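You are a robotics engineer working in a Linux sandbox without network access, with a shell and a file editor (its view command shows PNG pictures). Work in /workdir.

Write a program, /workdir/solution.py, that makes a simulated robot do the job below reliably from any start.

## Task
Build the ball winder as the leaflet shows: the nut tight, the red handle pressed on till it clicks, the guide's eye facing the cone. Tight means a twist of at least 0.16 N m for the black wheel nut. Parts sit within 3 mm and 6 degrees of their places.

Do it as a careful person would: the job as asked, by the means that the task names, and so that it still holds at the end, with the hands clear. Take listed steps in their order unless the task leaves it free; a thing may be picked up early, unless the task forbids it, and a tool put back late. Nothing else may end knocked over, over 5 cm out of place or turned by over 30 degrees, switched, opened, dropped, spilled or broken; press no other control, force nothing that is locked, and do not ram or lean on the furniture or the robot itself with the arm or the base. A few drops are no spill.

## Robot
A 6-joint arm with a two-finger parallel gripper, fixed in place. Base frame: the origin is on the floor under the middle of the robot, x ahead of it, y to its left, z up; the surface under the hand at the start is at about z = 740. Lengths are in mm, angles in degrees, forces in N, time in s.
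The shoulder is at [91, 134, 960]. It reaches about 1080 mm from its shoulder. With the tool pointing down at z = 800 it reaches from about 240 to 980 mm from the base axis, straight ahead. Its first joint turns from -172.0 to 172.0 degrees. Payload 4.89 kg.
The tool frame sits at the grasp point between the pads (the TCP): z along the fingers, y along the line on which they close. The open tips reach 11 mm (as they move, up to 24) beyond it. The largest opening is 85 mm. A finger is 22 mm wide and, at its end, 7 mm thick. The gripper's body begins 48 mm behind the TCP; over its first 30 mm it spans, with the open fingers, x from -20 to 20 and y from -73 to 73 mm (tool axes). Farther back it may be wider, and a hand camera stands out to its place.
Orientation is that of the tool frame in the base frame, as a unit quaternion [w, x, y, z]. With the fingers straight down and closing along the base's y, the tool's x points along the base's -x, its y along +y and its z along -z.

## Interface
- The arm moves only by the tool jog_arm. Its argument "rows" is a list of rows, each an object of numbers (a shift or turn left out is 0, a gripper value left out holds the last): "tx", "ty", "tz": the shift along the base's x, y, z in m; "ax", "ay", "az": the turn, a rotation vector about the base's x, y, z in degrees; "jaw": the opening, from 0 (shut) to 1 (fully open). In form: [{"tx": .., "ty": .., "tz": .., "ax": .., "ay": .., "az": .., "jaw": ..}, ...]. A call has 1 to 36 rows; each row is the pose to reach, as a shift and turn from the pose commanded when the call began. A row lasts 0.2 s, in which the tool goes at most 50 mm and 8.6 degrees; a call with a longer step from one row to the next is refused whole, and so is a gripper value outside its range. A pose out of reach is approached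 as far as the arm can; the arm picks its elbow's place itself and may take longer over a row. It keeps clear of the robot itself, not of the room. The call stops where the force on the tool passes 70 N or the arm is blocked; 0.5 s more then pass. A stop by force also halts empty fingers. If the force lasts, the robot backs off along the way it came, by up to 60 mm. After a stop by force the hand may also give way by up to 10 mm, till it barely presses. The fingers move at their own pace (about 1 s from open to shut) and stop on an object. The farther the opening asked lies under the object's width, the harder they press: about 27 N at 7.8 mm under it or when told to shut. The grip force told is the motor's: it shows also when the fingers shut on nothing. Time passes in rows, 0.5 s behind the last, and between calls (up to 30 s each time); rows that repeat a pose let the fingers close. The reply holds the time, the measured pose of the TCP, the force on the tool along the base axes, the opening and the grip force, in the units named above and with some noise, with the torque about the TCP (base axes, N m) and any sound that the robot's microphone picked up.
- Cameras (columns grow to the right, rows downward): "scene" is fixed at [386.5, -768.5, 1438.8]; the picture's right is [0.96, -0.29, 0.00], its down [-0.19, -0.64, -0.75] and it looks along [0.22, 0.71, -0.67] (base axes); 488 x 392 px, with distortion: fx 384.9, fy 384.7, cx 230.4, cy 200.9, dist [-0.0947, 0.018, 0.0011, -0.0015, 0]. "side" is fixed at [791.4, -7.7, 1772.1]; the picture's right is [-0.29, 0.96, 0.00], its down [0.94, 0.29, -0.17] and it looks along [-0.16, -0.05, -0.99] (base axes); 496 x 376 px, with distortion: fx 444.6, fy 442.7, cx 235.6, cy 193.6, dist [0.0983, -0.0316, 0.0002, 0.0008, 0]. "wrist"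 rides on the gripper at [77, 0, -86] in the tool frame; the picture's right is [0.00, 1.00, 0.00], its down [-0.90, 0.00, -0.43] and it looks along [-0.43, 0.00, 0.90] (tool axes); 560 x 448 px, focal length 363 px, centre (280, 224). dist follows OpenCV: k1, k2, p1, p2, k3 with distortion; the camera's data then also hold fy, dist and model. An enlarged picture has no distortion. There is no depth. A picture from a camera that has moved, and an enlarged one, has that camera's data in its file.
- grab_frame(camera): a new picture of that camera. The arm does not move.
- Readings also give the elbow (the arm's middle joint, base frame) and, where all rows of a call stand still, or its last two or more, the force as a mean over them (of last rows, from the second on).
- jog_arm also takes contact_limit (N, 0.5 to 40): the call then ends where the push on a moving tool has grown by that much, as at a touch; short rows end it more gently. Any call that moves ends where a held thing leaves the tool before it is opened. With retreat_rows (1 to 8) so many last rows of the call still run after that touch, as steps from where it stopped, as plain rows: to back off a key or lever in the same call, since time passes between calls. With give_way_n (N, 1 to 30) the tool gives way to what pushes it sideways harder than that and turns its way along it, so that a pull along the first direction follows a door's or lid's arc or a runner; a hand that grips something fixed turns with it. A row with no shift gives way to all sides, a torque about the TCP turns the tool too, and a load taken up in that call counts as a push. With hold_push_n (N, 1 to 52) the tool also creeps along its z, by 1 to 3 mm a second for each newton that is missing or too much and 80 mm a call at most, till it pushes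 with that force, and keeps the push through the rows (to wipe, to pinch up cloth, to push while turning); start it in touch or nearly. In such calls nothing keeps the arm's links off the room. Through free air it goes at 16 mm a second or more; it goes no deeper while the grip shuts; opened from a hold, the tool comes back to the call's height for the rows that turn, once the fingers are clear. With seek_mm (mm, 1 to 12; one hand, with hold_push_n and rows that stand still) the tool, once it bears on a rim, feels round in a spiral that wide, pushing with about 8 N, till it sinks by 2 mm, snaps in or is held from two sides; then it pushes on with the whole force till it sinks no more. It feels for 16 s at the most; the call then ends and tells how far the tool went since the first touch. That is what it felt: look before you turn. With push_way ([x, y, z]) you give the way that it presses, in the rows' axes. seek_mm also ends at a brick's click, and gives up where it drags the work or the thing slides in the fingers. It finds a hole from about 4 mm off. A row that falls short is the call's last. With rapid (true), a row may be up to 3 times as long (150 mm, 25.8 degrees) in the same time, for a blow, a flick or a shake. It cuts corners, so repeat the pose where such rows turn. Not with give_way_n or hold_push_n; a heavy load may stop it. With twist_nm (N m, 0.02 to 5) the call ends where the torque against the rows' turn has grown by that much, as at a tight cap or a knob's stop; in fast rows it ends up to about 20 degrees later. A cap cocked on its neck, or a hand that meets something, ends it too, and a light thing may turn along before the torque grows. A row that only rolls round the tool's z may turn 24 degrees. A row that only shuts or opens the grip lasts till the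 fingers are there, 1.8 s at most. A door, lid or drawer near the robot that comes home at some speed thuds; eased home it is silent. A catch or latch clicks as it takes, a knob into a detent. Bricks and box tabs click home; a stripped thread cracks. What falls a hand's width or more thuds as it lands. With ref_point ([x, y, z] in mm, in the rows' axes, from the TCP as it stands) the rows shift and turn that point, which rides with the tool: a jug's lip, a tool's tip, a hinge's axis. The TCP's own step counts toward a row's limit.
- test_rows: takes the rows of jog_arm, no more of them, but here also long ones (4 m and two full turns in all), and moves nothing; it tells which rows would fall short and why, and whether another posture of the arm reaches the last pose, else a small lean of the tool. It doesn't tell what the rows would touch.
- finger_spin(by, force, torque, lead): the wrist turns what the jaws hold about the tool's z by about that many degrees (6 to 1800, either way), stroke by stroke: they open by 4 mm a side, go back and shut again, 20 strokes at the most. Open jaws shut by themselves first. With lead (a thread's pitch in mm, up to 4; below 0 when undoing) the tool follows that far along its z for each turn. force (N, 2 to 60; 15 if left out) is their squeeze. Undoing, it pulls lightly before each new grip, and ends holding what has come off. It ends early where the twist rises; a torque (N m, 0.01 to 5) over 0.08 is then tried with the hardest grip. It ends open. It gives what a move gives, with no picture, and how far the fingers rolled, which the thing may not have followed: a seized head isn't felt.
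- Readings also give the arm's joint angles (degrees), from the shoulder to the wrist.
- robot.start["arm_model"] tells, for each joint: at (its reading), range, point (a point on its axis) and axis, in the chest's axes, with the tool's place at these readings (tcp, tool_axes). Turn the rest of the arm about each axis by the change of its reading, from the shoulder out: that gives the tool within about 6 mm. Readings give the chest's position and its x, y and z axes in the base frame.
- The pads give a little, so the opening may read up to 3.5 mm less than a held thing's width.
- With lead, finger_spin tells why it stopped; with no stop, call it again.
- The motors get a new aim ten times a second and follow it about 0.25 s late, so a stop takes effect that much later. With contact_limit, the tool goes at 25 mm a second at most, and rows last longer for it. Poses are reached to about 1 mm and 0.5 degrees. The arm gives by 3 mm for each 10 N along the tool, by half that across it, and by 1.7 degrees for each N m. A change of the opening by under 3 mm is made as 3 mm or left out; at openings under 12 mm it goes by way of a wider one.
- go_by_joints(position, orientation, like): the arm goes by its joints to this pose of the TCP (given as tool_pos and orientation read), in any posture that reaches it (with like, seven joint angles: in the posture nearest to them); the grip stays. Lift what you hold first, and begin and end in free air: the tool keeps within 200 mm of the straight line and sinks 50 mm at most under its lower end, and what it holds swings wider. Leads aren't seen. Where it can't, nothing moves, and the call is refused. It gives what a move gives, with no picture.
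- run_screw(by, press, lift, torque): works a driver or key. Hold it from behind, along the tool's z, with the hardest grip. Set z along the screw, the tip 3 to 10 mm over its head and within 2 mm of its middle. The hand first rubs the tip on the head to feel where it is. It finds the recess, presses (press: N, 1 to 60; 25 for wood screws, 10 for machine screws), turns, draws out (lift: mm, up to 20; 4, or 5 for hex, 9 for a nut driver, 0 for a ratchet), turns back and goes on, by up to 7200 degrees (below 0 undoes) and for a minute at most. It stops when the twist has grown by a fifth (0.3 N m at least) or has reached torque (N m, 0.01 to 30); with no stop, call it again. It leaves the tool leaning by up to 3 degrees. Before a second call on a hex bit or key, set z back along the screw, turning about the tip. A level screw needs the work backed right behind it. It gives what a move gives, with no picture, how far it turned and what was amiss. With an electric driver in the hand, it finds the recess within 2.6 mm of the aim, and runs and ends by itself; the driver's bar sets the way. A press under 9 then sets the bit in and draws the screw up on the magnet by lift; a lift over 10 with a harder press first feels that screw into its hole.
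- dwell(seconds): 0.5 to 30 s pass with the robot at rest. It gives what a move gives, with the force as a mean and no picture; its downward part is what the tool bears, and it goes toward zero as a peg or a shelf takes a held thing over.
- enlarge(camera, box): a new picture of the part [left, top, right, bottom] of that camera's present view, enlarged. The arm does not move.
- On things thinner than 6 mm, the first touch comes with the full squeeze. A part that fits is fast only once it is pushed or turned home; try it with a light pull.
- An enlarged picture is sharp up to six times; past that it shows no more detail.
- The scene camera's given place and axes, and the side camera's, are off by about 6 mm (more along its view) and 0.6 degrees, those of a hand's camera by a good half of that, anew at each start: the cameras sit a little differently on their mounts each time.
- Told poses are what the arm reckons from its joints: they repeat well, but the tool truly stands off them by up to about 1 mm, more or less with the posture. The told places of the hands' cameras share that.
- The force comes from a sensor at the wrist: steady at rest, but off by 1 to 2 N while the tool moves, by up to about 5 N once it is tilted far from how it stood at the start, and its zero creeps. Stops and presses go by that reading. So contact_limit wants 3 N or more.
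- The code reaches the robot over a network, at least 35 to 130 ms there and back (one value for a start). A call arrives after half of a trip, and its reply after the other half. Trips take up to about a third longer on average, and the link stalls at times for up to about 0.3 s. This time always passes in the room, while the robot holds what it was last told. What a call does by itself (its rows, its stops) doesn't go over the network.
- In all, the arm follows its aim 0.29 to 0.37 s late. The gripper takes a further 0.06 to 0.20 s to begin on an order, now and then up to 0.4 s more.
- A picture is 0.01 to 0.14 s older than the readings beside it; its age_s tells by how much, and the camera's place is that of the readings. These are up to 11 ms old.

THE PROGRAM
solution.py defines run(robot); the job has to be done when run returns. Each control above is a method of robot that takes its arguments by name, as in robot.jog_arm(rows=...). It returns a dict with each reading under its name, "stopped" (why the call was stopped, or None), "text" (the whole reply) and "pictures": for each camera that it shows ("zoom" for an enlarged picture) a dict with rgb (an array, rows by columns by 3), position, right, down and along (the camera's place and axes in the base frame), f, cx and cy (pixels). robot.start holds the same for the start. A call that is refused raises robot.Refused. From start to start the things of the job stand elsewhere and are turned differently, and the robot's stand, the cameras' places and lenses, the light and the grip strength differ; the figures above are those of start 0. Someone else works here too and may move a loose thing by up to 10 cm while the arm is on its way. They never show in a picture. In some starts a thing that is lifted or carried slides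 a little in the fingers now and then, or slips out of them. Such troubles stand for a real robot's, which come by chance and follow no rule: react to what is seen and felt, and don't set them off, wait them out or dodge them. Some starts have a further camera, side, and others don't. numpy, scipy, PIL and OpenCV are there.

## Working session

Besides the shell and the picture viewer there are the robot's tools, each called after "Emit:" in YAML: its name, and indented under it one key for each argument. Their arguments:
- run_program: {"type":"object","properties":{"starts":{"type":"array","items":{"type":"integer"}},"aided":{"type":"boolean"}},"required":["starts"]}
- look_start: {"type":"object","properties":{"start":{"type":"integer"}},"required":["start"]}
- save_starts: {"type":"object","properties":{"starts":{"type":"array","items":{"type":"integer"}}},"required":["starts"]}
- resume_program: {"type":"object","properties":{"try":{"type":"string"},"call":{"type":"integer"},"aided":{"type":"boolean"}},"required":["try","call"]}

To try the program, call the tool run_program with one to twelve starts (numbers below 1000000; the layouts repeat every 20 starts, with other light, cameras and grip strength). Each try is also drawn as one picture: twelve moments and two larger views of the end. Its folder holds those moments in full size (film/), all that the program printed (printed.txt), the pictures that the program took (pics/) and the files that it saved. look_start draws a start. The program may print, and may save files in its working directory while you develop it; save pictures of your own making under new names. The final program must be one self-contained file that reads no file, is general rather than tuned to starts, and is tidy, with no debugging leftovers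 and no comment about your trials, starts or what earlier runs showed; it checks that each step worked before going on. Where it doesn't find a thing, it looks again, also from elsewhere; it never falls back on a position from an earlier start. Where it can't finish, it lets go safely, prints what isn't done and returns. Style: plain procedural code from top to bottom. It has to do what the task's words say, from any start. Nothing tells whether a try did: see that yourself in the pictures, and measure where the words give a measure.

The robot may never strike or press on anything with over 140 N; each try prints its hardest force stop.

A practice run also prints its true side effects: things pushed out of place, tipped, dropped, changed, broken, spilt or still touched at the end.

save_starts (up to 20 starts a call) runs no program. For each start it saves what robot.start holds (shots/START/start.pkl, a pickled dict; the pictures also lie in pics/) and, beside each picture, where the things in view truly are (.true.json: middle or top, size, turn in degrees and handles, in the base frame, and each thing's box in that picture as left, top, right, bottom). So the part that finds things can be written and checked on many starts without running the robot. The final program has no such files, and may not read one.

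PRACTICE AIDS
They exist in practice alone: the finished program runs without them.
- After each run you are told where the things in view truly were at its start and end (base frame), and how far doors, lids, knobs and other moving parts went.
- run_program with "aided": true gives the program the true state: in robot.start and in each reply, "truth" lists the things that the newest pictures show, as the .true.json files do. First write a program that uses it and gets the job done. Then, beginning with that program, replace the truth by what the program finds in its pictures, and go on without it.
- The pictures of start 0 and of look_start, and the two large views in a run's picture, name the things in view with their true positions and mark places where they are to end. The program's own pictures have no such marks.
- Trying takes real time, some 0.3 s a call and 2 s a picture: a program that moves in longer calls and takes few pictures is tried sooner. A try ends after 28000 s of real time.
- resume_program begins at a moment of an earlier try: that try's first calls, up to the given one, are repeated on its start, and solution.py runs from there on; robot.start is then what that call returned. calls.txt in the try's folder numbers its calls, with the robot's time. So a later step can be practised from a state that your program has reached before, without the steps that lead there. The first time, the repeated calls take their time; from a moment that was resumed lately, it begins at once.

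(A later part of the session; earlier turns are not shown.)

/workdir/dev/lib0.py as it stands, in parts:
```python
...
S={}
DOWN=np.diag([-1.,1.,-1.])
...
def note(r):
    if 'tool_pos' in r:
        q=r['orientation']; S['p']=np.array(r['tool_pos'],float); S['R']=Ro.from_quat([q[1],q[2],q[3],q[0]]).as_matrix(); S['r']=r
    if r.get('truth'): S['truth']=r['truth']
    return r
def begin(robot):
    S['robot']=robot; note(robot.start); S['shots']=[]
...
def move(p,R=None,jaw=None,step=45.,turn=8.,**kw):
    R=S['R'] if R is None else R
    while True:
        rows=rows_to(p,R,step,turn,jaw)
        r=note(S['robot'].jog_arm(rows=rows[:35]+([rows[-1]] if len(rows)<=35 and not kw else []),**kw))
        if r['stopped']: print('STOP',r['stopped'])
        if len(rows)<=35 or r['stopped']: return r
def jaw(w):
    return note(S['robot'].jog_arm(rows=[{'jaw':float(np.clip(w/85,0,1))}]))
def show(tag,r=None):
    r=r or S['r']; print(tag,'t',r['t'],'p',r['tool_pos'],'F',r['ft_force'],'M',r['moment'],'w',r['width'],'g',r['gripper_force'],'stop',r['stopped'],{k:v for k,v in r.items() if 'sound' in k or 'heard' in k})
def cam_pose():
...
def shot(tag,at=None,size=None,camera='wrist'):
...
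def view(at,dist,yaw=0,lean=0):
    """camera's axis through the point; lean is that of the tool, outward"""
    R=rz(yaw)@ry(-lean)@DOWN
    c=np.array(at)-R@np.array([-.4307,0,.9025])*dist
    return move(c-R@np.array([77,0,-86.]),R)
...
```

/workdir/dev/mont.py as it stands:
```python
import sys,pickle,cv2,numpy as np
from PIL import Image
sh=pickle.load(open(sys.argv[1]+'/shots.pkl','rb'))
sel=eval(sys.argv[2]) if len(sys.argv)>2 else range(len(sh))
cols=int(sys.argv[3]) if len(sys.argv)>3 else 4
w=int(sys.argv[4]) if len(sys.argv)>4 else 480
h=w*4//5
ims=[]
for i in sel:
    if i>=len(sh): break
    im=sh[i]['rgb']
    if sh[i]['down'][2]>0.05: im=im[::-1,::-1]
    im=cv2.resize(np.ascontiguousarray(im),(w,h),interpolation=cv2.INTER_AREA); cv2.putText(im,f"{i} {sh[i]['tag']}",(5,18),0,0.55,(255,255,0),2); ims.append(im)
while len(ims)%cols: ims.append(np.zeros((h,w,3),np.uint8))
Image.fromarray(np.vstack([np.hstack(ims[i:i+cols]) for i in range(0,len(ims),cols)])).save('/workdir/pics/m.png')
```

View /workdir/pics/m.png

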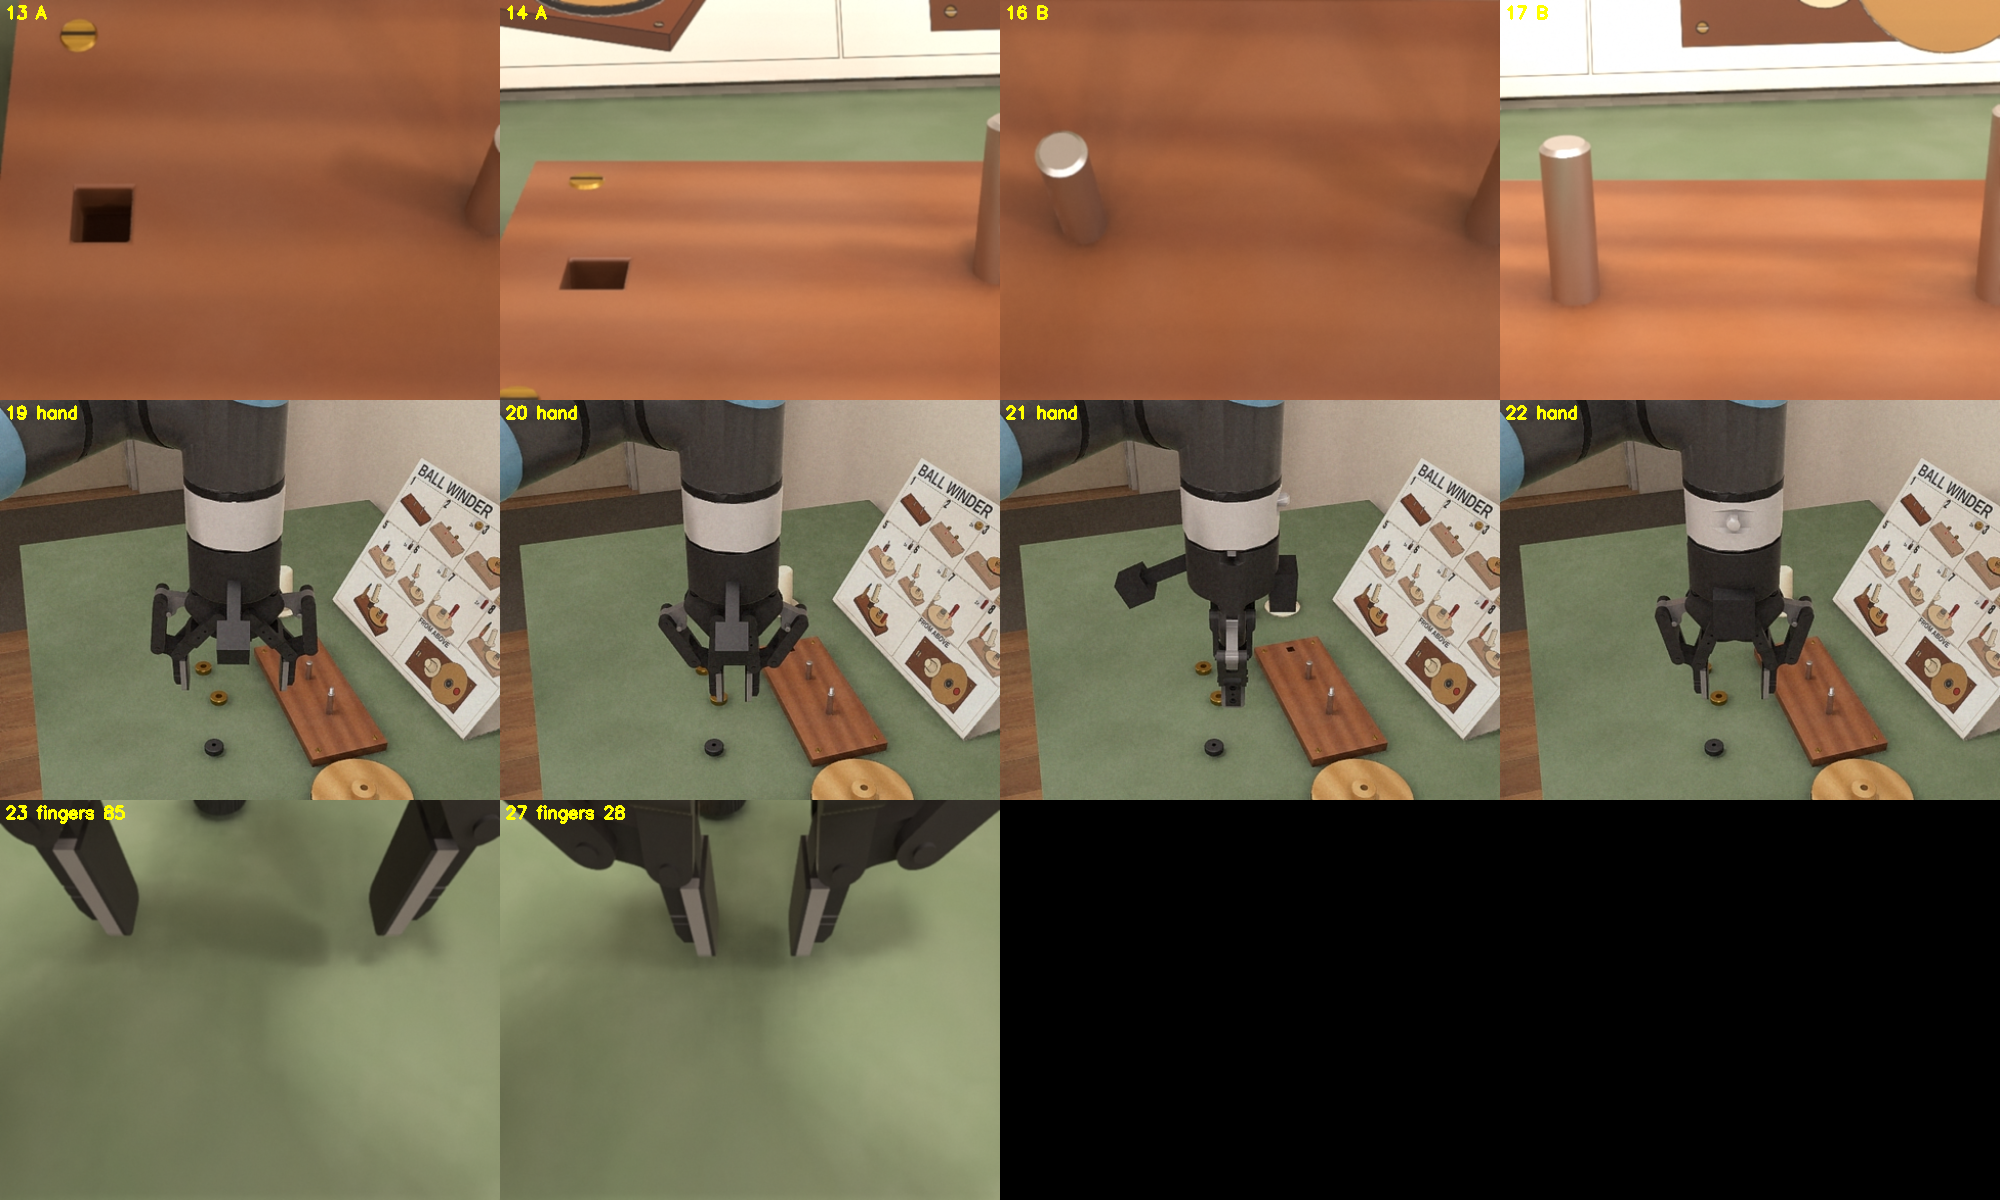

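```bash
cd /workdir && cat > dev/rect.py <<'E'
import sys,pickle,cv2,numpy as np
from PIL import Image
def rect(pic,c,half,z,s):
    g=np.arange(-half[1],half[1],s)+s/2; h=np.arange(-half[0],half[0],s)+s/2
    Y,X=np.meshgrid(c[1]+g,c[0]+h)
    P=np.stack([X,Y,np.full_like(X,z)],-1)-pic['position']
    d=P@pic['along']
    u=pic['cx']+pic['f']*(P@pic['right'])/d-.5; v=pic['cy']+pic['f']*(P@pic['down'])/d-.5
    return cv2.remap(pic['rgb'],u.astype('f'),v.astype('f'),cv2.INTER_LINEAR)
if __name__=='__main__':
    sh=pickle.load(open('runs/005_start0/shots.pkl','rb'))
    im=rect(sh[0],(730,-50),(80,180),756,0.25)
    for y in range(-220,130,20):
        x=int((y+230)*4); cv2.line(im,(x,0),(x,15),(255,255,0),1); cv2.putText(im,str(y),(x-15,30),0,.45,(255,255,0))
    for x in range(660,810,20):
        y=int((x-650)*4); cv2.line(im,(0,y),(15,y),(255,255,0),1); cv2.putText(im,str(x),(18,y+5),0,.45,(255,255,0))
    Image.fromarray(im).save('pics/m.png')
E
python3 dev/rect.py
```

```text
(no output)
```

View /workdir/pics/m.png

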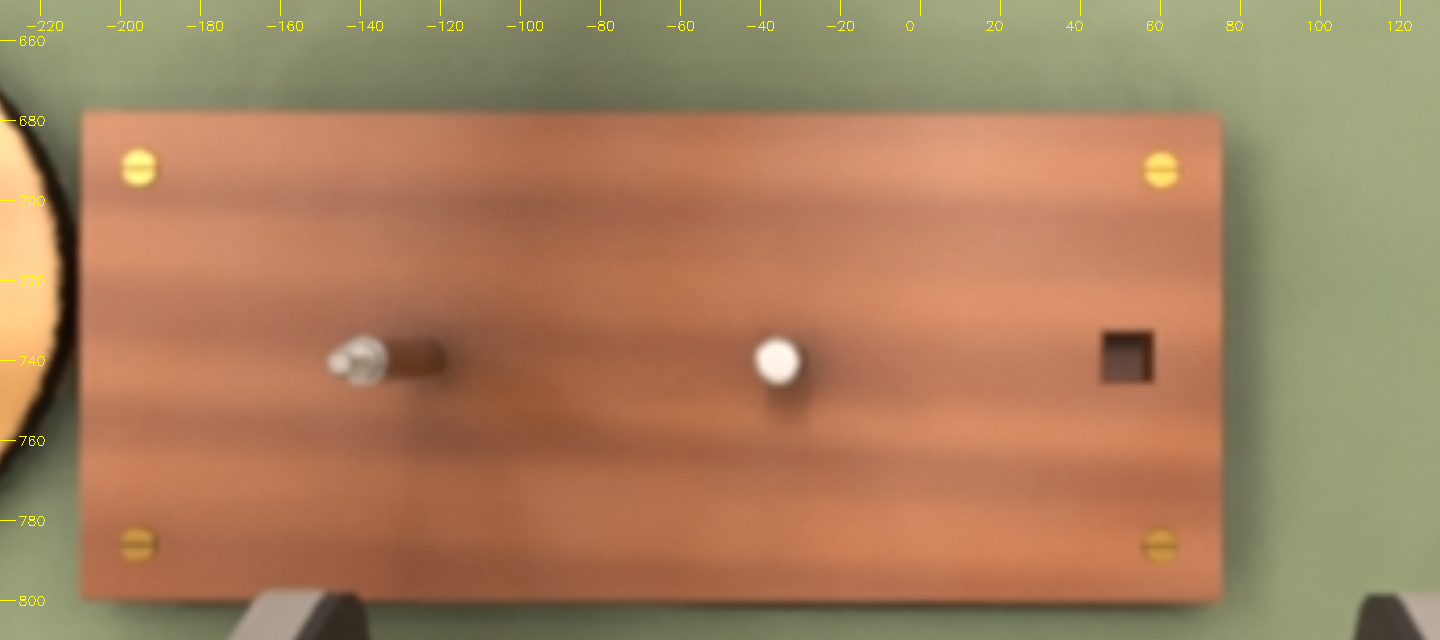

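```bash
cd /workdir && mkdir -p src && cat > src/a_geom.py <<'E'
import cv2
import numpy as np
from scipy.optimize import least_squares
from scipy.spatial import ConvexHull
from scipy.spatial.transform import Rotation

# ---------------------------------------------------------------- frames

X, Y, Z = np.eye(3)


def shift(x=0.0, y=0.0, z=0.0):
    frame = np.eye(4)
    frame[:3, 3] = x, y, z
    return frame


def turn(vector):
    """Frame turned by a rotation vector in degrees."""
    frame = np.eye(4)
    frame[:3, :3] = cv2.Rodrigues(np.radians(np.asarray(vector, float)))[0]
    return frame


def nudge(six):
    return shift(*six[:3]) @ turn(six[3:6])


def inverse(frame):
    result = np.eye(4)
    result[:3, :3] = frame[:3, :3].T
    result[:3, 3] = -frame[:3, :3].T @ frame[:3, 3]
    return result


def carry(frame, points):
    return np.asarray(points, float) @ frame[:3, :3].T + frame[:3, 3]


def turn_between(a, b):
    """Rotation vector (degrees, base axes) that takes frame a to frame b."""
    return Rotation.from_matrix(b[:3, :3] @ a[:3, :3].T).as_rotvec(degrees=True)


def bearing(vector):
    return float(np.degrees(np.arctan2(vector[1], vector[0])))


def wrap(angle):
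    return (angle + 180.0) % 360.0 - 180.0


def angle_between(a, b):
    return float(np.degrees(np.arccos(np.clip(a @ b / np.linalg.norm(a) / np.linalg.norm(b), -1, 1))))


# ---------------------------------------------------------------- shapes


def ring(radius, z, x=0.0, y=0.0, corners=40):
    a = np.arange(corners) * 2 * np.pi / corners
    return np.stack([x + radius * np.cos(a), y + radius * np.sin(a), np.full(corners, float(z))], 1)


def lathe(profile, x=0.0, y=0.0, corners=40):
    return np.vstack([ring(radius, z, x, y, corners) for radius, z in profile])


def oblong(x0, x1, y0, y1, z):
    return np.array([[x0, y0, z], [x1, y0, z], [x1, y1, z], [x0, y1, z]], float)


def block(x0, x1, y0, y1, z0, z1):
    return np.vstack([oblong(x0, x1, y0, y1, z0), oblong(x0, x1, y0, y1, z1)])


def shape(solids, rims=()):
    """A thing as convex solids, plus closed lines that show on its faces."""
    pieces = list(solids) + list(rims)
    ends = np.cumsum([0] + [len(p) for p in pieces])
    spans = [np.arange(a, b) for a, b in zip(ends, ends[1:])]
    faces = [np.unique(ConvexHull(s).equations.round(4), axis=0) for s in solids]
    return {"points": np.vstack(pieces), "solids": spans[:len(solids)], "rims": spans[len(solids):], "faces": faces}


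E
cat > src/c_fit.py <<'E'
# ---------------------------------------------------------------- fitting shapes to pictures


def pixels(view, points):
    """Pixel places of points given in the camera's frame."""
    return points[..., :2] / np.maximum(points[..., 2:], 1.0) * view["f"] + view["middle"]


def sample(image, places):
    flat = places.reshape(-1, places.shape[-2], 2).astype(np.float32)
    values = cv2.remap(image, flat[..., 0], flat[..., 1], cv2.INTER_LINEAR, borderMode=cv2.BORDER_REPLICATE)
    return values.reshape(places.shape[:-1] + image.shape[2:])


def hidden(points, thing, pose, margin):
    """Which points (camera's frame) the thing covers, grown by the margin."""
    back = inverse(pose)
    local, eye = carry(back, points), back[:3, 3]
    covered = np.zeros(len(points), bool)
    for faces in thing["faces"]:
        near = faces[:, :3] @ eye + faces[:, 3] - margin
        far = local @ faces[:, :3].T + faces[:, 3] - margin
        cut = near / np.where(np.abs(near - far) < 1e-9, 1e-9, near - far)
        enter = np.where(near > 0, np.where(far > 0, 2.0, cut), 0.0).max(1)
        leave = np.where((near <= 0) & (far > 0), cut, 1.0).min(1)
        covered |= enter < leave
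    return covered


def outline(thing, pose, view, count=260):
    """Points on the edges that the camera should see: their corners, their share of each, their normals."""
    flat = pixels(view, carry(pose, thing["points"]))
    loops = [span[cv2.convexHull(flat[span].astype(np.float32), returnPoints=False).ravel()]
             for span in thing["solids"]] + thing["rims"]
    first, second = np.concatenate(loops), np.concatenate([np.roll(loop, -1) for loop in loops])
    step = flat[second] - flat[first]
    length = np.linalg.norm(step, axis=1) + 1e-9
    ends = np.cumsum(length)
    along = np.arange(0.5, ends[-1], max(1.5, ends[-1] / count / 2))
    index = np.searchsorted(ends, along)
    share = (1 - (ends[index] - along) / length[index])[:, None]
    first, second = first[index], second[index]
    normal = (step / length[:, None])[index][:, ::-1] * [1, -1]
    points = carry(pose, thing["points"][first] * (1 - share) + thing["points"][second] * share)
    place = pixels(view, points)
    seen = (place > 3).all(1) & (place < np.array(view["lab"].shape[1::-1]) - 4).all(1)
    seen &= ~hidden(points, thing, pose, -0.25)
    for other, other_pose, margin in view["covers"]:
        seen[seen] = ~hidden(points[seen], other, other_pose, margin)
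    return first[seen], second[seen], share[seen], normal[seen]


def slopes(view, blur):
    if blur not in view["slopes"]:
        smooth = cv2.GaussianBlur(view["lab"], (0, 0), blur)
        view["slopes"][blur] = [cv2.Sobel(smooth, cv2.CV_32F, k, 1 - k, scale=blur / 3.2) for k in (1, 0)]
    return view["slopes"][blur]


def contrast(view, places, normal, blur):
    """Colour step across the normals; places is (..., points, 2)."""
    across, down = slopes(view, blur)
    return np.linalg.norm(sample(across, places) * normal[:, :1] + sample(down, places) * normal[:, 1:], axis=-1)


def nearest_edges(view, place, normal, reach):
    """Offset along each normal to the best edge within reach (pixels), and a weight for it."""
    offsets = np.arange(-np.ceil(reach) - 1, np.ceil(reach) + 1.1, 0.5)
    power = contrast(view, place + offsets[:, None, None] * normal, normal, 1.0)
    inner = power[1:-1]
    peaks = (inner >= power[:-2]) & (inner > power[2:])
    merit = np.sqrt(inner) * peaks * np.exp(-0.5 * (offsets[1:-1, None] / reach) ** 2)
    best, column = merit.argmax(0) + 1, np.arange(len(place))
    before, top, after = (power[np.clip(best + k, 0, len(offsets) - 1), column] for k in (-2, 0, 2))
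    offset = offsets[best] + np.clip(0.5 * (before - after) / np.minimum(before - 2 * top + after, -1e-6), -1, 1)
    return offset, np.clip((top - 2.5) / 8.0, 0, 1) * (merit.max(0) > 0)


E
cat > dev/fitdev.py <<'E'
import pickle,sys
exec(open('/workdir/src/a_geom.py').read()); exec(open('/workdir/src/c_fit.py').read())
from PIL import Image
np.set_printoptions(precision=2,suppress=True,linewidth=200)
def fingers(w):
    tip=24.4-13*((w-12)/73)**2.2 if w>12 else 24.4
    s=[]
    for k in (1,-1):
        s.append(block(-11,11,w/2,w/2+8,tip-38,tip)*[1,k,1])
        s.append(np.vstack([oblong(-14,14,w/2,w/2+16,tip-33),oblong(-20,20,w/2-2,w/2+40,tip-50),oblong(-20,20,5,73,-60)])*[1,k,1])
    return shape(s)
def mkview(p):
    lab=cv2.cvtColor(p['rgb'].astype(np.float32)/255,cv2.COLOR_RGB2Lab)*np.float32([1,1.5,1.5])
    A=np.array([p['right'],p['down'],p['along']]).T; U,_,V=np.linalg.svd(A)
    told=np.eye(4); told[:3,:3]=U@V; told[:3,3]=p['position']
    tool=np.eye(4); tool[:3,:3]=p['R']; tool[:3,3]=p['p']
    return dict(lab=lab,rgb=p['rgb'],f=p['f'],middle=np.array([p['cx']-.5,p['cy']-.5]),told=told,tool=tool,slopes={},covers=[(fingers(p['r']['width']),inverse(told)@tool,4.0)],tag=p['tag'])
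def devfit(build,views,x0,spread,reaches,cam=None,verbose=False):
    """build(x)->(solids,rims,pose); x dict; keys c0..c5 are the mount"""
    keys=[k for k in x0 if spread.get(k,0)>0]; x=dict(x0)
    def eye(x,v): return inverse(v['told']@nudge([x[f'c{i}'] for i in range(6)] if cam is None else cam))
    for reach in reaches:
        so,ri,T=build(x); th=shape(so,ri); marks=[]
        for v in views:
            P=eye(x,v)@T; a,b,s,n=outline(th,P,v,400)
            pts=carry(P,th['points'][a]*(1-s)+th['points'][b]*s); pl=pixels(v,pts); mm=pts[:,2].mean()/v['f']
            off,w=nearest_edges(v,pl,n,max(reach/mm,1.5)); marks.append((a,b,s,n,pl+off[:,None]*n,w,mm))
        def res(z,split=False):
            y=dict(x,**dict(zip(keys,z))); so,ri,T=build(y); pts=np.vstack(list(so)+list(ri)); out=[]
            for v,(a,b,s,n,t,w,mm) in zip(views,marks):
                d=((pixels(v,carry(eye(y,v)@T,pts[a]*(1-s)+pts[b]*s))-t)*n).sum(1)*mm
                out.append((d,w) if split else d*w/max(reach/3,.15))
            if split: return out
            return np.concatenate(out+[[(y[k]-x0[k])/spread[k] for k in keys]])
        z=least_squares(res,[x[k] for k in keys],loss='cauchy',max_nfev=15).x; x.update(zip(keys,z))
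    if verbose:
        for v,(d,w) in zip(views,res(z,True)): print(v['tag'],len(d),'good %.2f'%np.mean((w>.3)&(abs(d)<.5)),'med %.2f'%np.median(abs(d[w>.3])))
    so,ri,T=build(x); th=shape(so,ri); ims=[]
    for v in views:
        P=eye(x,v)@T; a,b,s,n=outline(th,P,v,200); pl=pixels(v,carry(P,th['points'][a]*(1-s)+th['points'][b]*s))
        im=v['rgb'].copy()
        for q in pl: cv2.circle(im,tuple((q*16).astype(int).tolist()),10,(0,255,255),-1,cv2.LINE_AA,4)
        ims.append(im)
    return x,ims
def mont(ims,cols=4,w=500,name='m'):
    h=w*4//5; ims=[cv2.resize(i,(w,h),interpolation=cv2.INTER_AREA) for i in ims]
    while len(ims)%cols: ims.append(np.zeros((h,w,3),np.uint8))
    Image.fromarray(np.vstack([np.hstack(ims[i:i+cols]) for i in range(0,len(ims),cols)])).save(f'/workdir/pics/{name}.png')
def pr(x): print({k:round(float(v),2) for k,v in x.items()})
E
cat > dev/m_base.py <<'E'
exec(open('/workdir/dev/fitdev.py').read())
sh=pickle.load(open('runs/005_start0/shots.pkl','rb')); sh4=pickle.load(open('runs/004_start0/shots.pkl','rb'))
V=[mkview(p) for p in sh[:13]]
def build(x):
    L,W,H=x['L']/2,x['W']/2,x['H']
    so=[block(-W,W,-L,L,-H,0),lathe([(x['r'],0),(x['r'],x['hA']-1),(x['r']-1,x['hA'])],0,x['A']),lathe([(x['r'],0),(x['r'],x['hB']-.5),(x['r']-.5,x['hB'])],0,x['B']),lathe([(3,x['hB']-2),(3,x['hS']-.6),(2.4,x['hS'])],0,x['B'])]
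    ri=[oblong(-W,W,-L,L,0),oblong(-x['q']/2,x['q']/2,x['G']-x['q']/2,x['G']+x['q']/2,0)]+[ring(x['rs'],x['zs'],a*x['sx'],b*x['sy']) for a in (1,-1) for b in (1,-1)]
    return so,ri,shift(x['x'],x['y'],x['z'])@turn(Z*x['yaw'])
x0=dict(x=739,y=-67.5,z=758,yaw=0,L=280,W=120,H=18,r=5,hA=34,hB=42,hS=55,A=33,B=-55,G=118,q=13,rs=4.5,zs=.5,sx=46,sy=126,**{f'c{i}':0 for i in range(6)})
sp=dict(x=5,y=5,z=5,yaw=2,c0=4,c1=4,c2=4,c3=.5,c4=.5,c5=.5)
x,ims=devfit(build,V,x0,sp,[6,4,3,2]); pr(x)
V+=[mkview(p) for p in sh[13:19]+sh4[2:8]]
x,ims=devfit(build,V,x,dict({k:3 for k in x},**sp),[3,2,1.5,1,1,.6,.6],verbose=True); pr(x)
mont([ims[i] for i in (0,2,4,12,15,17,20,21)])
E
time python3 dev/m_base.py
```

```text
{'x': 735.6, 'y': -64.82, 'z': 759.31, 'yaw': -0.33, 'L': 280.0, 'W': 120.0, 'H': 18.0, 'r': 5.0, 'hA': 34.0, 'hB': 42.0, 'hS': 55.0, 'A': 33.0, 'B': -55.0, 'G': 118.0, 'q': 13.0, 'rs': 4.5, 'zs': 0.5, 'sx': 46.0, 'sy': 126.0, 'c0': 1.76, 'c1': -2.11, 'c2': 3.22, 'c3': 0.19, 'c4': -0.03, 'c5': 0.24}
base 0 -25 330 726 good 0.89 med 0.08
base 0 0 330 718 good 0.84 med 0.09
base 0 0 220 526 good 0.95 med 0.09
base 90 0 330 610 good 0.95 med 0.08
base 90 0 220 483 good 0.95 med 0.13
base 150 0 330 791 good 0.88 med 0.15
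base 45 0 260 598 good 0.76 med 0.18
base -45 0 260 609 good 0.74 med 0.21
base -90 0 330 792 good 0.85 med 0.16
base -90 0 220 743 good 0.88 med 0.17
base -150 0 330 679 good 0.89 med 0.17
base -90 -25 300 627 good 0.98 med 0.14
base 0 25 300 713 good 0.88 med 0.20
A 70 good 0.91 med 0.06
A 138 good 0.95 med 0.21
A 130 good 1.00 med 0.09
B 39 good 0.51 med 0.14
B 129 good 0.95 med 0.13
B 71 good 0.89 med 0.04
pinA 94 good 0.95 med 0.02
pinA 115 good 0.97 med 0.06
pinB 128 good 0.95 med 0.06
pinB 117 good 0.90 med 0.05
hole 69 good 1.00 med 0.06
hole 74 good 1.00 med 0.09
{'x': 735.83, 'y': -64.83, 'z': 759.06, 'yaw': -0.07, 'L': 280.44, 'W': 120.02, 'H': 16.33, 'r': 4.92, 'hA': 34.7, 'hB': 41.8, 'hS': 52.64, 'A': 33.64, 'B': -55.18, 'G': 117.06, 'q': 12.48, 'rs': 4.15, 'zs': 0.86, 'sx': 46.07, 'sy': 125.1, 'c0': 1.67, 'c1': -2.26, 'c2': 3.35, 'c3': 0.17, 'c4': -0.0, 'c5': -0.02}
real	0m4.756s
user	0m6.923s
sys	0m0.430s
```

View /workdir/pics/m.png

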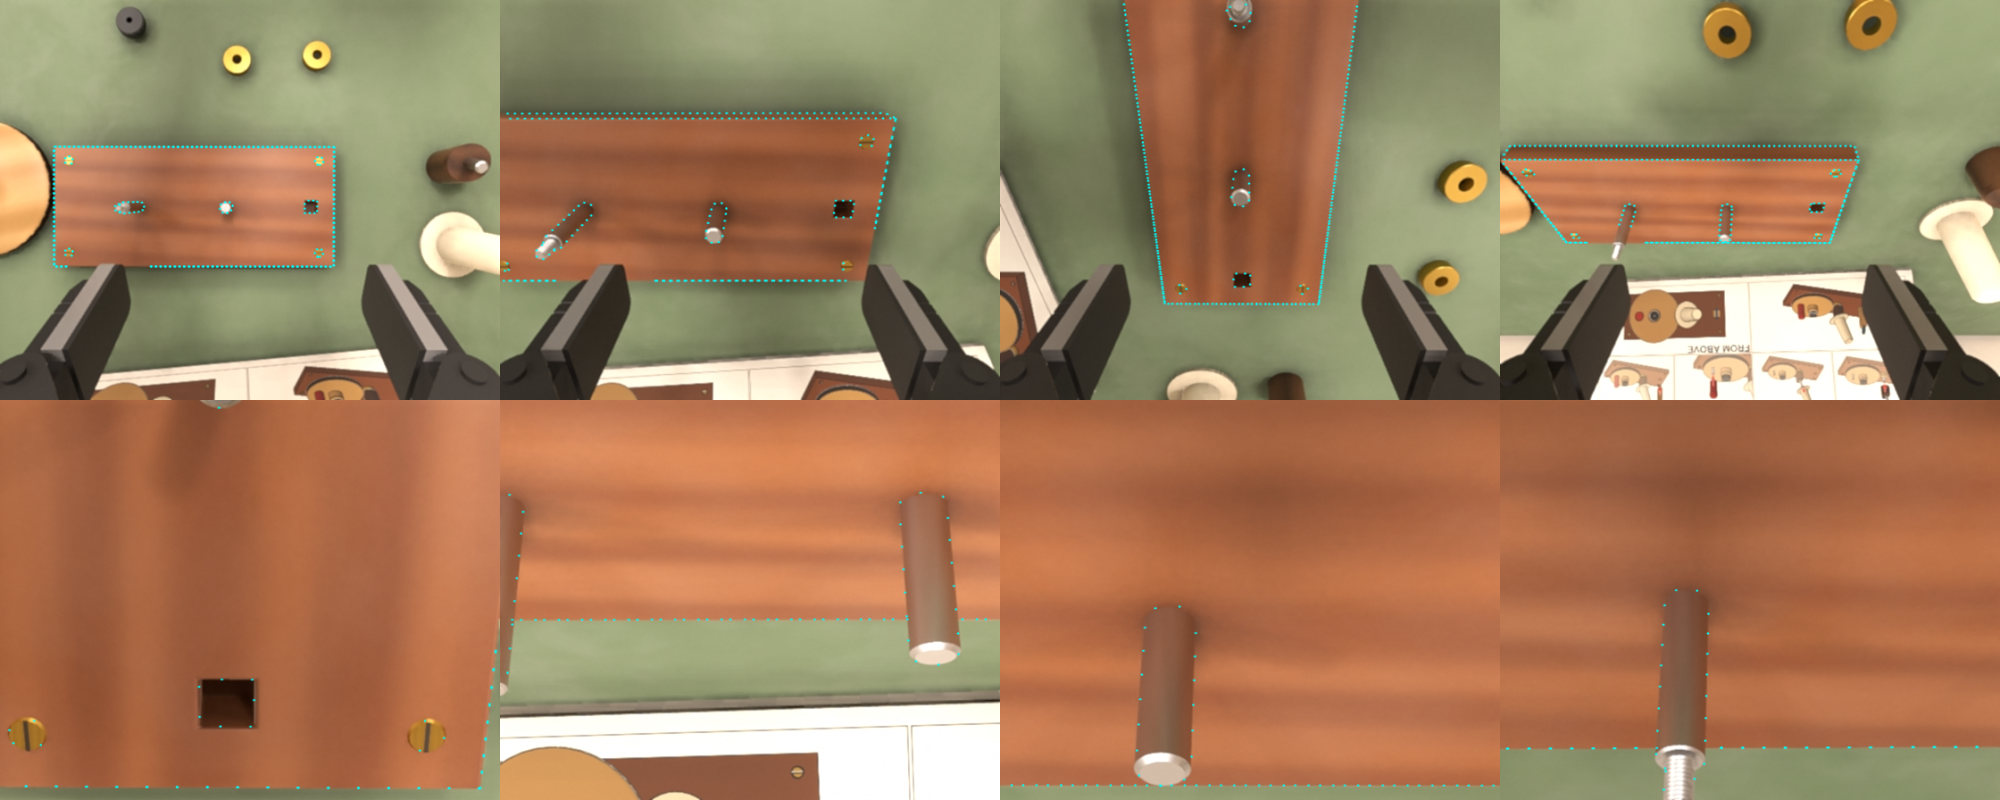

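```bash
cd /workdir && cat > dev/t3.py <<'E'
def run(robot):
    begin(robot)
    T={t['name']:t for t in S['truth']}
    def look(tag,at,size,views):
        for d,yaw,lean in views:
            move([*S['p'][:2],max(S['p'][2],900)])
            view(at,d,yaw,lean); shot(tag,at,size)
    look('spindle',T['slanted spindle head']['centre'],95,[(230,43,40),(230,-30,30),(230,-137,30)])
    view([700,100,760],350,0,0)
    look('cone',T['winding cone']['centre'],115,[(270,0,-20),(270,60,40),(270,-30,40)])
    view([700,-100,760],350,0,0)
    look('wheel',T['drive wheel']['centre'],150,[(250,0,0),(250,-60,35),(250,20,40)])
    view(T['yarn guide']['centre'],350,0,0)
    look('guide',T['yarn guide']['centre'],130,[(270,37,40),(270,-53,40)])
    view(T['red crank handle']['centre'],400,0,0)
    look('handle',T['red crank handle']['centre'],70,[(280,-16,20),(280,-106,30)])
    view(T['red crank handle']['centre'],400,0,0)
    look('handle',T['red crank handle']['centre'],70,[(280,-16,-60)])
    view([600,-100,760],350,0,0)
    jaw(20)
    for P in ([640,-65,745],[700,-65,760],[770,-65,760],[736,-31.2,795]):
        move([P[0],P[1],850],DOWN); move([P[0],P[1],P[2]+33],DOWN)
        if P[2]>790: jaw(0)
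        r=move([P[0],P[1],P[2]+10],contact_limit=4,step=2); show('touch')
        r=note(robot.dwell(seconds=0.5)); show('   dwell')
        move([P[0],P[1],850],DOWN)
    jaw(40)
    def J(rows,tag,**kw):
        r=note(robot.jog_arm(rows=rows,**kw)); print(tag,r['t'],r['tool_pos'],r['orientation'],r['joint angles'])
    for i in range(4): J([{}],'still')
    for i in range(6): J([{'tx':0.0003}],'x+.3')
    for i in range(6): J([{'ty':0.0003}],'y+.3')
    for i in range(6): J([{'tz':-0.003}],'z-3')
    for i in range(4): J([{'tz':0.002*k} for k in range(1,6)],'z+10')
    for i in range(4): J([{'ty':0.02*k*(-1)**i} for k in range(1,6)],'y+-100')
    for i in range(4): J([{}]*3,'still')
E
sed -i "s/print('STOP',r\['stopped'\])/print('STOP',r['stopped'][:60])/; s/'stop',r\['stopped'\],/'stop',bool(r['stopped']),/" dev/lib0.py
cat dev/lib0.py dev/t3.py > solution.py
```

```text
(no output)
```

Emit:
run_program:
  starts: [0]
  aided: true

```text
start 0: the program ran to its end; ended at 144 s after 105 calls; force stops 0; side effects: none; picture: runs/006_start0/film.png
truly, at the start (base frame, mm): brass bush middle [578.0, 59.0, 745.0], turned 63.0 degrees; brass bush middle [583.0, -23.0, 745.0], turned -66.0 degrees; drive wheel middle [716.0, -284.0, 758.0], turned -77.0 degrees; slanted spindle head middle [692.0, 194.0, 776.0], turned 133.0 degrees; winding cone middle [774.0, 204.0, 783.0], turned -100.0 degrees; yarn guide middle [565.0, -362.0, 796.0], turned 37.0 degrees; black wheel nut middle [545.0, -132.0, 747.0], turned -123.0 degrees; red crank handle middle [509.0, -428.0, 752.0], turned -106.0 degrees; ball winder leaflet middle [991.0, -3.0, 873.0], turned -85.0 degrees
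truly, at the end (base frame, mm): brass bush middle [578.0, 59.0, 745.0], turned 63.0 degrees; brass bush middle [583.0, -23.0, 745.0], turned -66.0 degrees; drive wheel middle [716.0, -284.0, 758.0], turned -77.0 degrees; slanted spindle head middle [692.0, 194.0, 776.0], turned 133.0 degrees; winding cone middle [774.0, 204.0, 783.0], turned -100.0 degrees; yarn guide middle [565.0, -362.0, 796.0], turned 37.0 degrees; black wheel nut middle [545.0, -132.0, 747.0], turned -123.0 degrees; red crank handle middle [509.0, -428.0, 752.0], turned -106.0 degrees; ball winder leaflet middle [991.0, -3.0, 873.0], turned -85.0 degrees; drilled offcut middle [694.0, -455.0, 751.0], turned -90.0 degrees
002, 1.0, 0.002] [-14.0, 34.5, 0.0, 89.3, 123.5, 89.9, -13.8]
y+.3 116.7 [738.1, -31.1, 849.7] [-0.003, 0.002, 1.0, 0.002] [-14.0, 34.5, 0.0, 89.3, 123.5, 89.9, -13.8]
y+.3 117.6 [738.1, -31.1, 849.7] [-0.003, 0.002, 1.0, 0.002] [-14.0, 34.5, 0.0, 89.3, 123.5, 89.9, -13.8]
y+.3 118.5 [738.2, -30.0, 849.6] [-0.003, 0.002, 1.0, 0.002] [-13.9, 34.5, 0.0, 89.2, 123.5, 89.9, -13.7]
y+.3 119.3 [738.2, -30.0, 849.6] [-0.003, 0.002, 1.0, 0.002] [-13.9, 34.5, 0.0, 89.2, 123.5, 89.9, -13.7]
y+.3 120.2 [738.2, -30.0, 849.6] [-0.003, 0.002, 1.0, 0.002] [-13.9, 34.5, 0.0, 89.2, 123.5, 89.9, -13.7]
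z-3 121.1 [738.2, -29.9, 847.3] [-0.003, 0.002, 1.0, 0.002] [-13.9, 34.7, 0.0, 89.4, 123.8, 89.9, -13.7]
z-3 122.0 [738.3, -29.9, 844.4] [-0.003, 0.002, 1.0, 0.002] [-13.9, 34.9, 0.0, 89.5, 124.1, 89.9, -13.7]
z-3 122.8 [738.2, -29.9, 841.3] [-0.003, 0.002, 1.0, 0.002] [-13.9, 35.2, 0.0, 89.6, 124.5, 89.9, -13.7]
z-3 123.7 [738.3, -29.8, 838.1] [-0.003, 0.002, 1.0, 0.002] [-13.9, 35.4, 0.0, 89.7, 124.9, 89.9, -13.7]
z-3 124.6 [738.3, -30.0, 834.8] [-0.003, 0.002, 1.0, 0.002] [-13.9, 35.7, 0.0, 89.9, 125.2, 89.9, -13.7]
z-3 125.5 [738.4, -29.7, 832.1] [-0.003, 0.002, 1.0, 0.002] [-13.9, 35.9, 0.0, 90.0, 125.6, 89.9, -13.7]
z+10 127.2 [738.1, -29.8, 842.0] [-0.003, 0.002, 1.0, 0.002] [-13.9, 35.1, 0.0, 89.6, 124.4, 89.9, -13.7]
z+10 128.8 [738.1, -29.6, 852.1] [-0.003, 0.002, 1.0, 0.002] [-13.9, 34.3, 0.0, 89.2, 123.2, 89.9, -13.7]
z+10 130.5 [737.9, -29.6, 861.8] [-0.002, 0.002, 1.0, 0.002] [-13.9, 33.6, 0.0, 88.7, 122.1, 89.9, -13.7]
z+10 132.2 [738.1, -29.6, 872.1] [-0.003, 0.002, 1.0, 0.002] [-13.9, 32.9, 0.0, 88.2, 120.8, 89.9, -13.7]
y+-100 133.9 [737.8, 71.2, 872.1] [-0.003, 0.002, 1.0, 0.001] [-5.4, 33.2, 0.0, 87.6, 120.6, 89.9, -5.1]
y+-100 135.6 [738.1, -29.8, 872.5] [-0.003, 0.002, 1.0, 0.003] [-14.0, 32.9, 0.0, 88.2, 120.7, 89.8, -13.7]
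y+-100 137.2 [737.8, 70.7, 872.1] [-0.003, 0.002, 1.0, 0.001] [-5.4, 33.2, 0.0, 87.6, 120.5, 89.9, -5.2]
y+-100 138.9 [738.1, -30.0, 872.6] [-0.003, 0.002, 1.0, 0.003] [-14.0, 32.9, 0.0, 88.2, 120.7, 89.8, -13.7]
still 140.2 [738.1, -29.9, 872.5] [-0.003, 0.002, 1.0, 0.002] [-13.9, 32.9, 0.0, 88.2, 120.7, 89.9, -13.7]
still 141.5 [738.1, -29.9, 872.5] [-0.003, 0.002, 1.0, 0.002] [-13.9, 32.9, 0.0, 88.2, 120.7, 89.9, -13.7]
still 142.8 [738.1, -29.9, 872.5] [-0.003, 0.002, 1.0, 0.002] [-13.9, 32.9, 0.0, 88.2, 120.7, 89.9, -13.7]
still 144.1 [738.1, -29.9, 872.5] [-0.003, 0.002, 1.0, 0.002] [-13.9, 32.9, 0.0, 88.2, 120.7, 89.9, -13.7]
```

```bash
cd /workdir && grep -v STOP runs/006_start0/printed.txt | cut -c1-130 | head -21; python3 dev/mont.py runs/006_start0 "range(14)" 5 400
```

```text
touch t 80.2 p [639.8, -65.6, 764.7] F [0.4, -0.8, 1.6] M [0.12, 0.07, 0.01] w 20.0 g 0.2 stop True {}
   dwell t 81.3 p [639.9, -65.6, 764.7] F [0.6, -0.7, 1.6] M [0.12, 0.11, 0.02] w 20.0 g 0.0 stop False {}
touch t 87.3 p [700.8, -65.2, 782.5] F [0.8, 0.1, 1.3] M [0.01, 0.12, 0.02] w 20.0 g 0.1 stop True {}
   dwell t 88.3 p [700.8, -65.2, 782.5] F [1.0, 0.4, 1.4] M [-0.04, 0.15, 0.02] w 20.0 g 0.0 stop False {}
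touch t 94.3 p [770.2, -65.2, 782.4] F [0.1, 0.1, 0.5] M [-0.01, 0.01, 0.01] w 20.0 g 0.0 stop True {}
   dwell t 95.4 p [770.2, -65.2, 782.4] F [0.0, 0.3, 0.8] M [-0.03, -0.01, 0.01] w 20.0 g 0.1 stop False {}
touch t 102.5 p [735.9, -31.2, 816.3] F [0.9, 0.0, 0.8] M [0.0, 0.13, 0.02] w 0.0 g 20.9 stop True {}
   dwell t 103.6 p [735.9, -31.2, 816.3] F [0.6, 0.1, 1.0] M [0.0, 0.1, 0.04] w 0.0 g 21.1 stop False {}
still 107.0 [736.0, -31.4, 849.8] [-0.003, 0.002, 1.0, 0.002] [-14.1, 34.3, 0.0, 89.7, 123.7, 89.9, -13.9]
still 107.9 [736.0, -31.4, 849.8] [-0.003, 0.002, 1.0, 0.002] [-14.1, 34.3, 0.0, 89.7, 123.7, 89.9, -13.9]
still 108.8 [736.0, -31.3, 849.8] [-0.003, 0.002, 1.0, 0.002] [-14.1, 34.3, 0.0, 89.7, 123.7, 89.9, -13.9]
still 109.7 [736.0, -31.3, 849.8] [-0.003, 0.002, 1.0, 0.002] [-14.1, 34.3, 0.0, 89.7, 123.7, 89.9, -13.9]
x+.3 110.6 [736.0, -31.3, 849.8] [-0.003, 0.002, 1.0, 0.002] [-14.1, 34.3, 0.0, 89.7, 123.7, 89.9, -13.9]
x+.3 111.4 [736.9, -31.7, 849.7] [-0.003, 0.002, 1.0, 0.002] [-14.1, 34.4, 0.0, 89.5, 123.6, 89.9, -13.9]
x+.3 112.3 [736.9, -31.7, 849.7] [-0.003, 0.002, 1.0, 0.002] [-14.1, 34.4, 0.0, 89.5, 123.6, 89.9, -13.9]
x+.3 113.2 [736.9, -31.7, 849.7] [-0.003, 0.002, 1.0, 0.002] [-14.1, 34.4, 0.0, 89.5, 123.6, 89.9, -13.9]
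x+.3 114.1 [738.1, -31.0, 849.7] [-0.003, 0.002, 1.0, 0.002] [-14.0, 34.5, 0.0, 89.3, 123.5, 89.9, -13.8]
x+.3 114.9 [738.1, -31.1, 849.7] [-0.003, 0.002, 1.0, 0.002] [-14.0, 34.5, 0.0, 89.3, 123.5, 89.9, -13.8]
y+.3 115.8 [738.1, -31.1, 849.7] [-0.003, 0.002, 1.0, 0.002] [-14.0, 34.5, 0.0, 89.3, 123.5, 89.9, -13.8]
y+.3 116.7 [738.1, -31.1, 849.7] [-0.003, 0.002, 1.0, 0.002] [-14.0, 34.5, 0.0, 89.3, 123.5, 89.9, -13.8]
y+.3 117.6 [738.1, -31.1, 849.7] [-0.003, 0.002, 1.0, 0.002] [-14.0, 34.5, 0.0, 89.3, 123.5, 89.9, -13.8]
```

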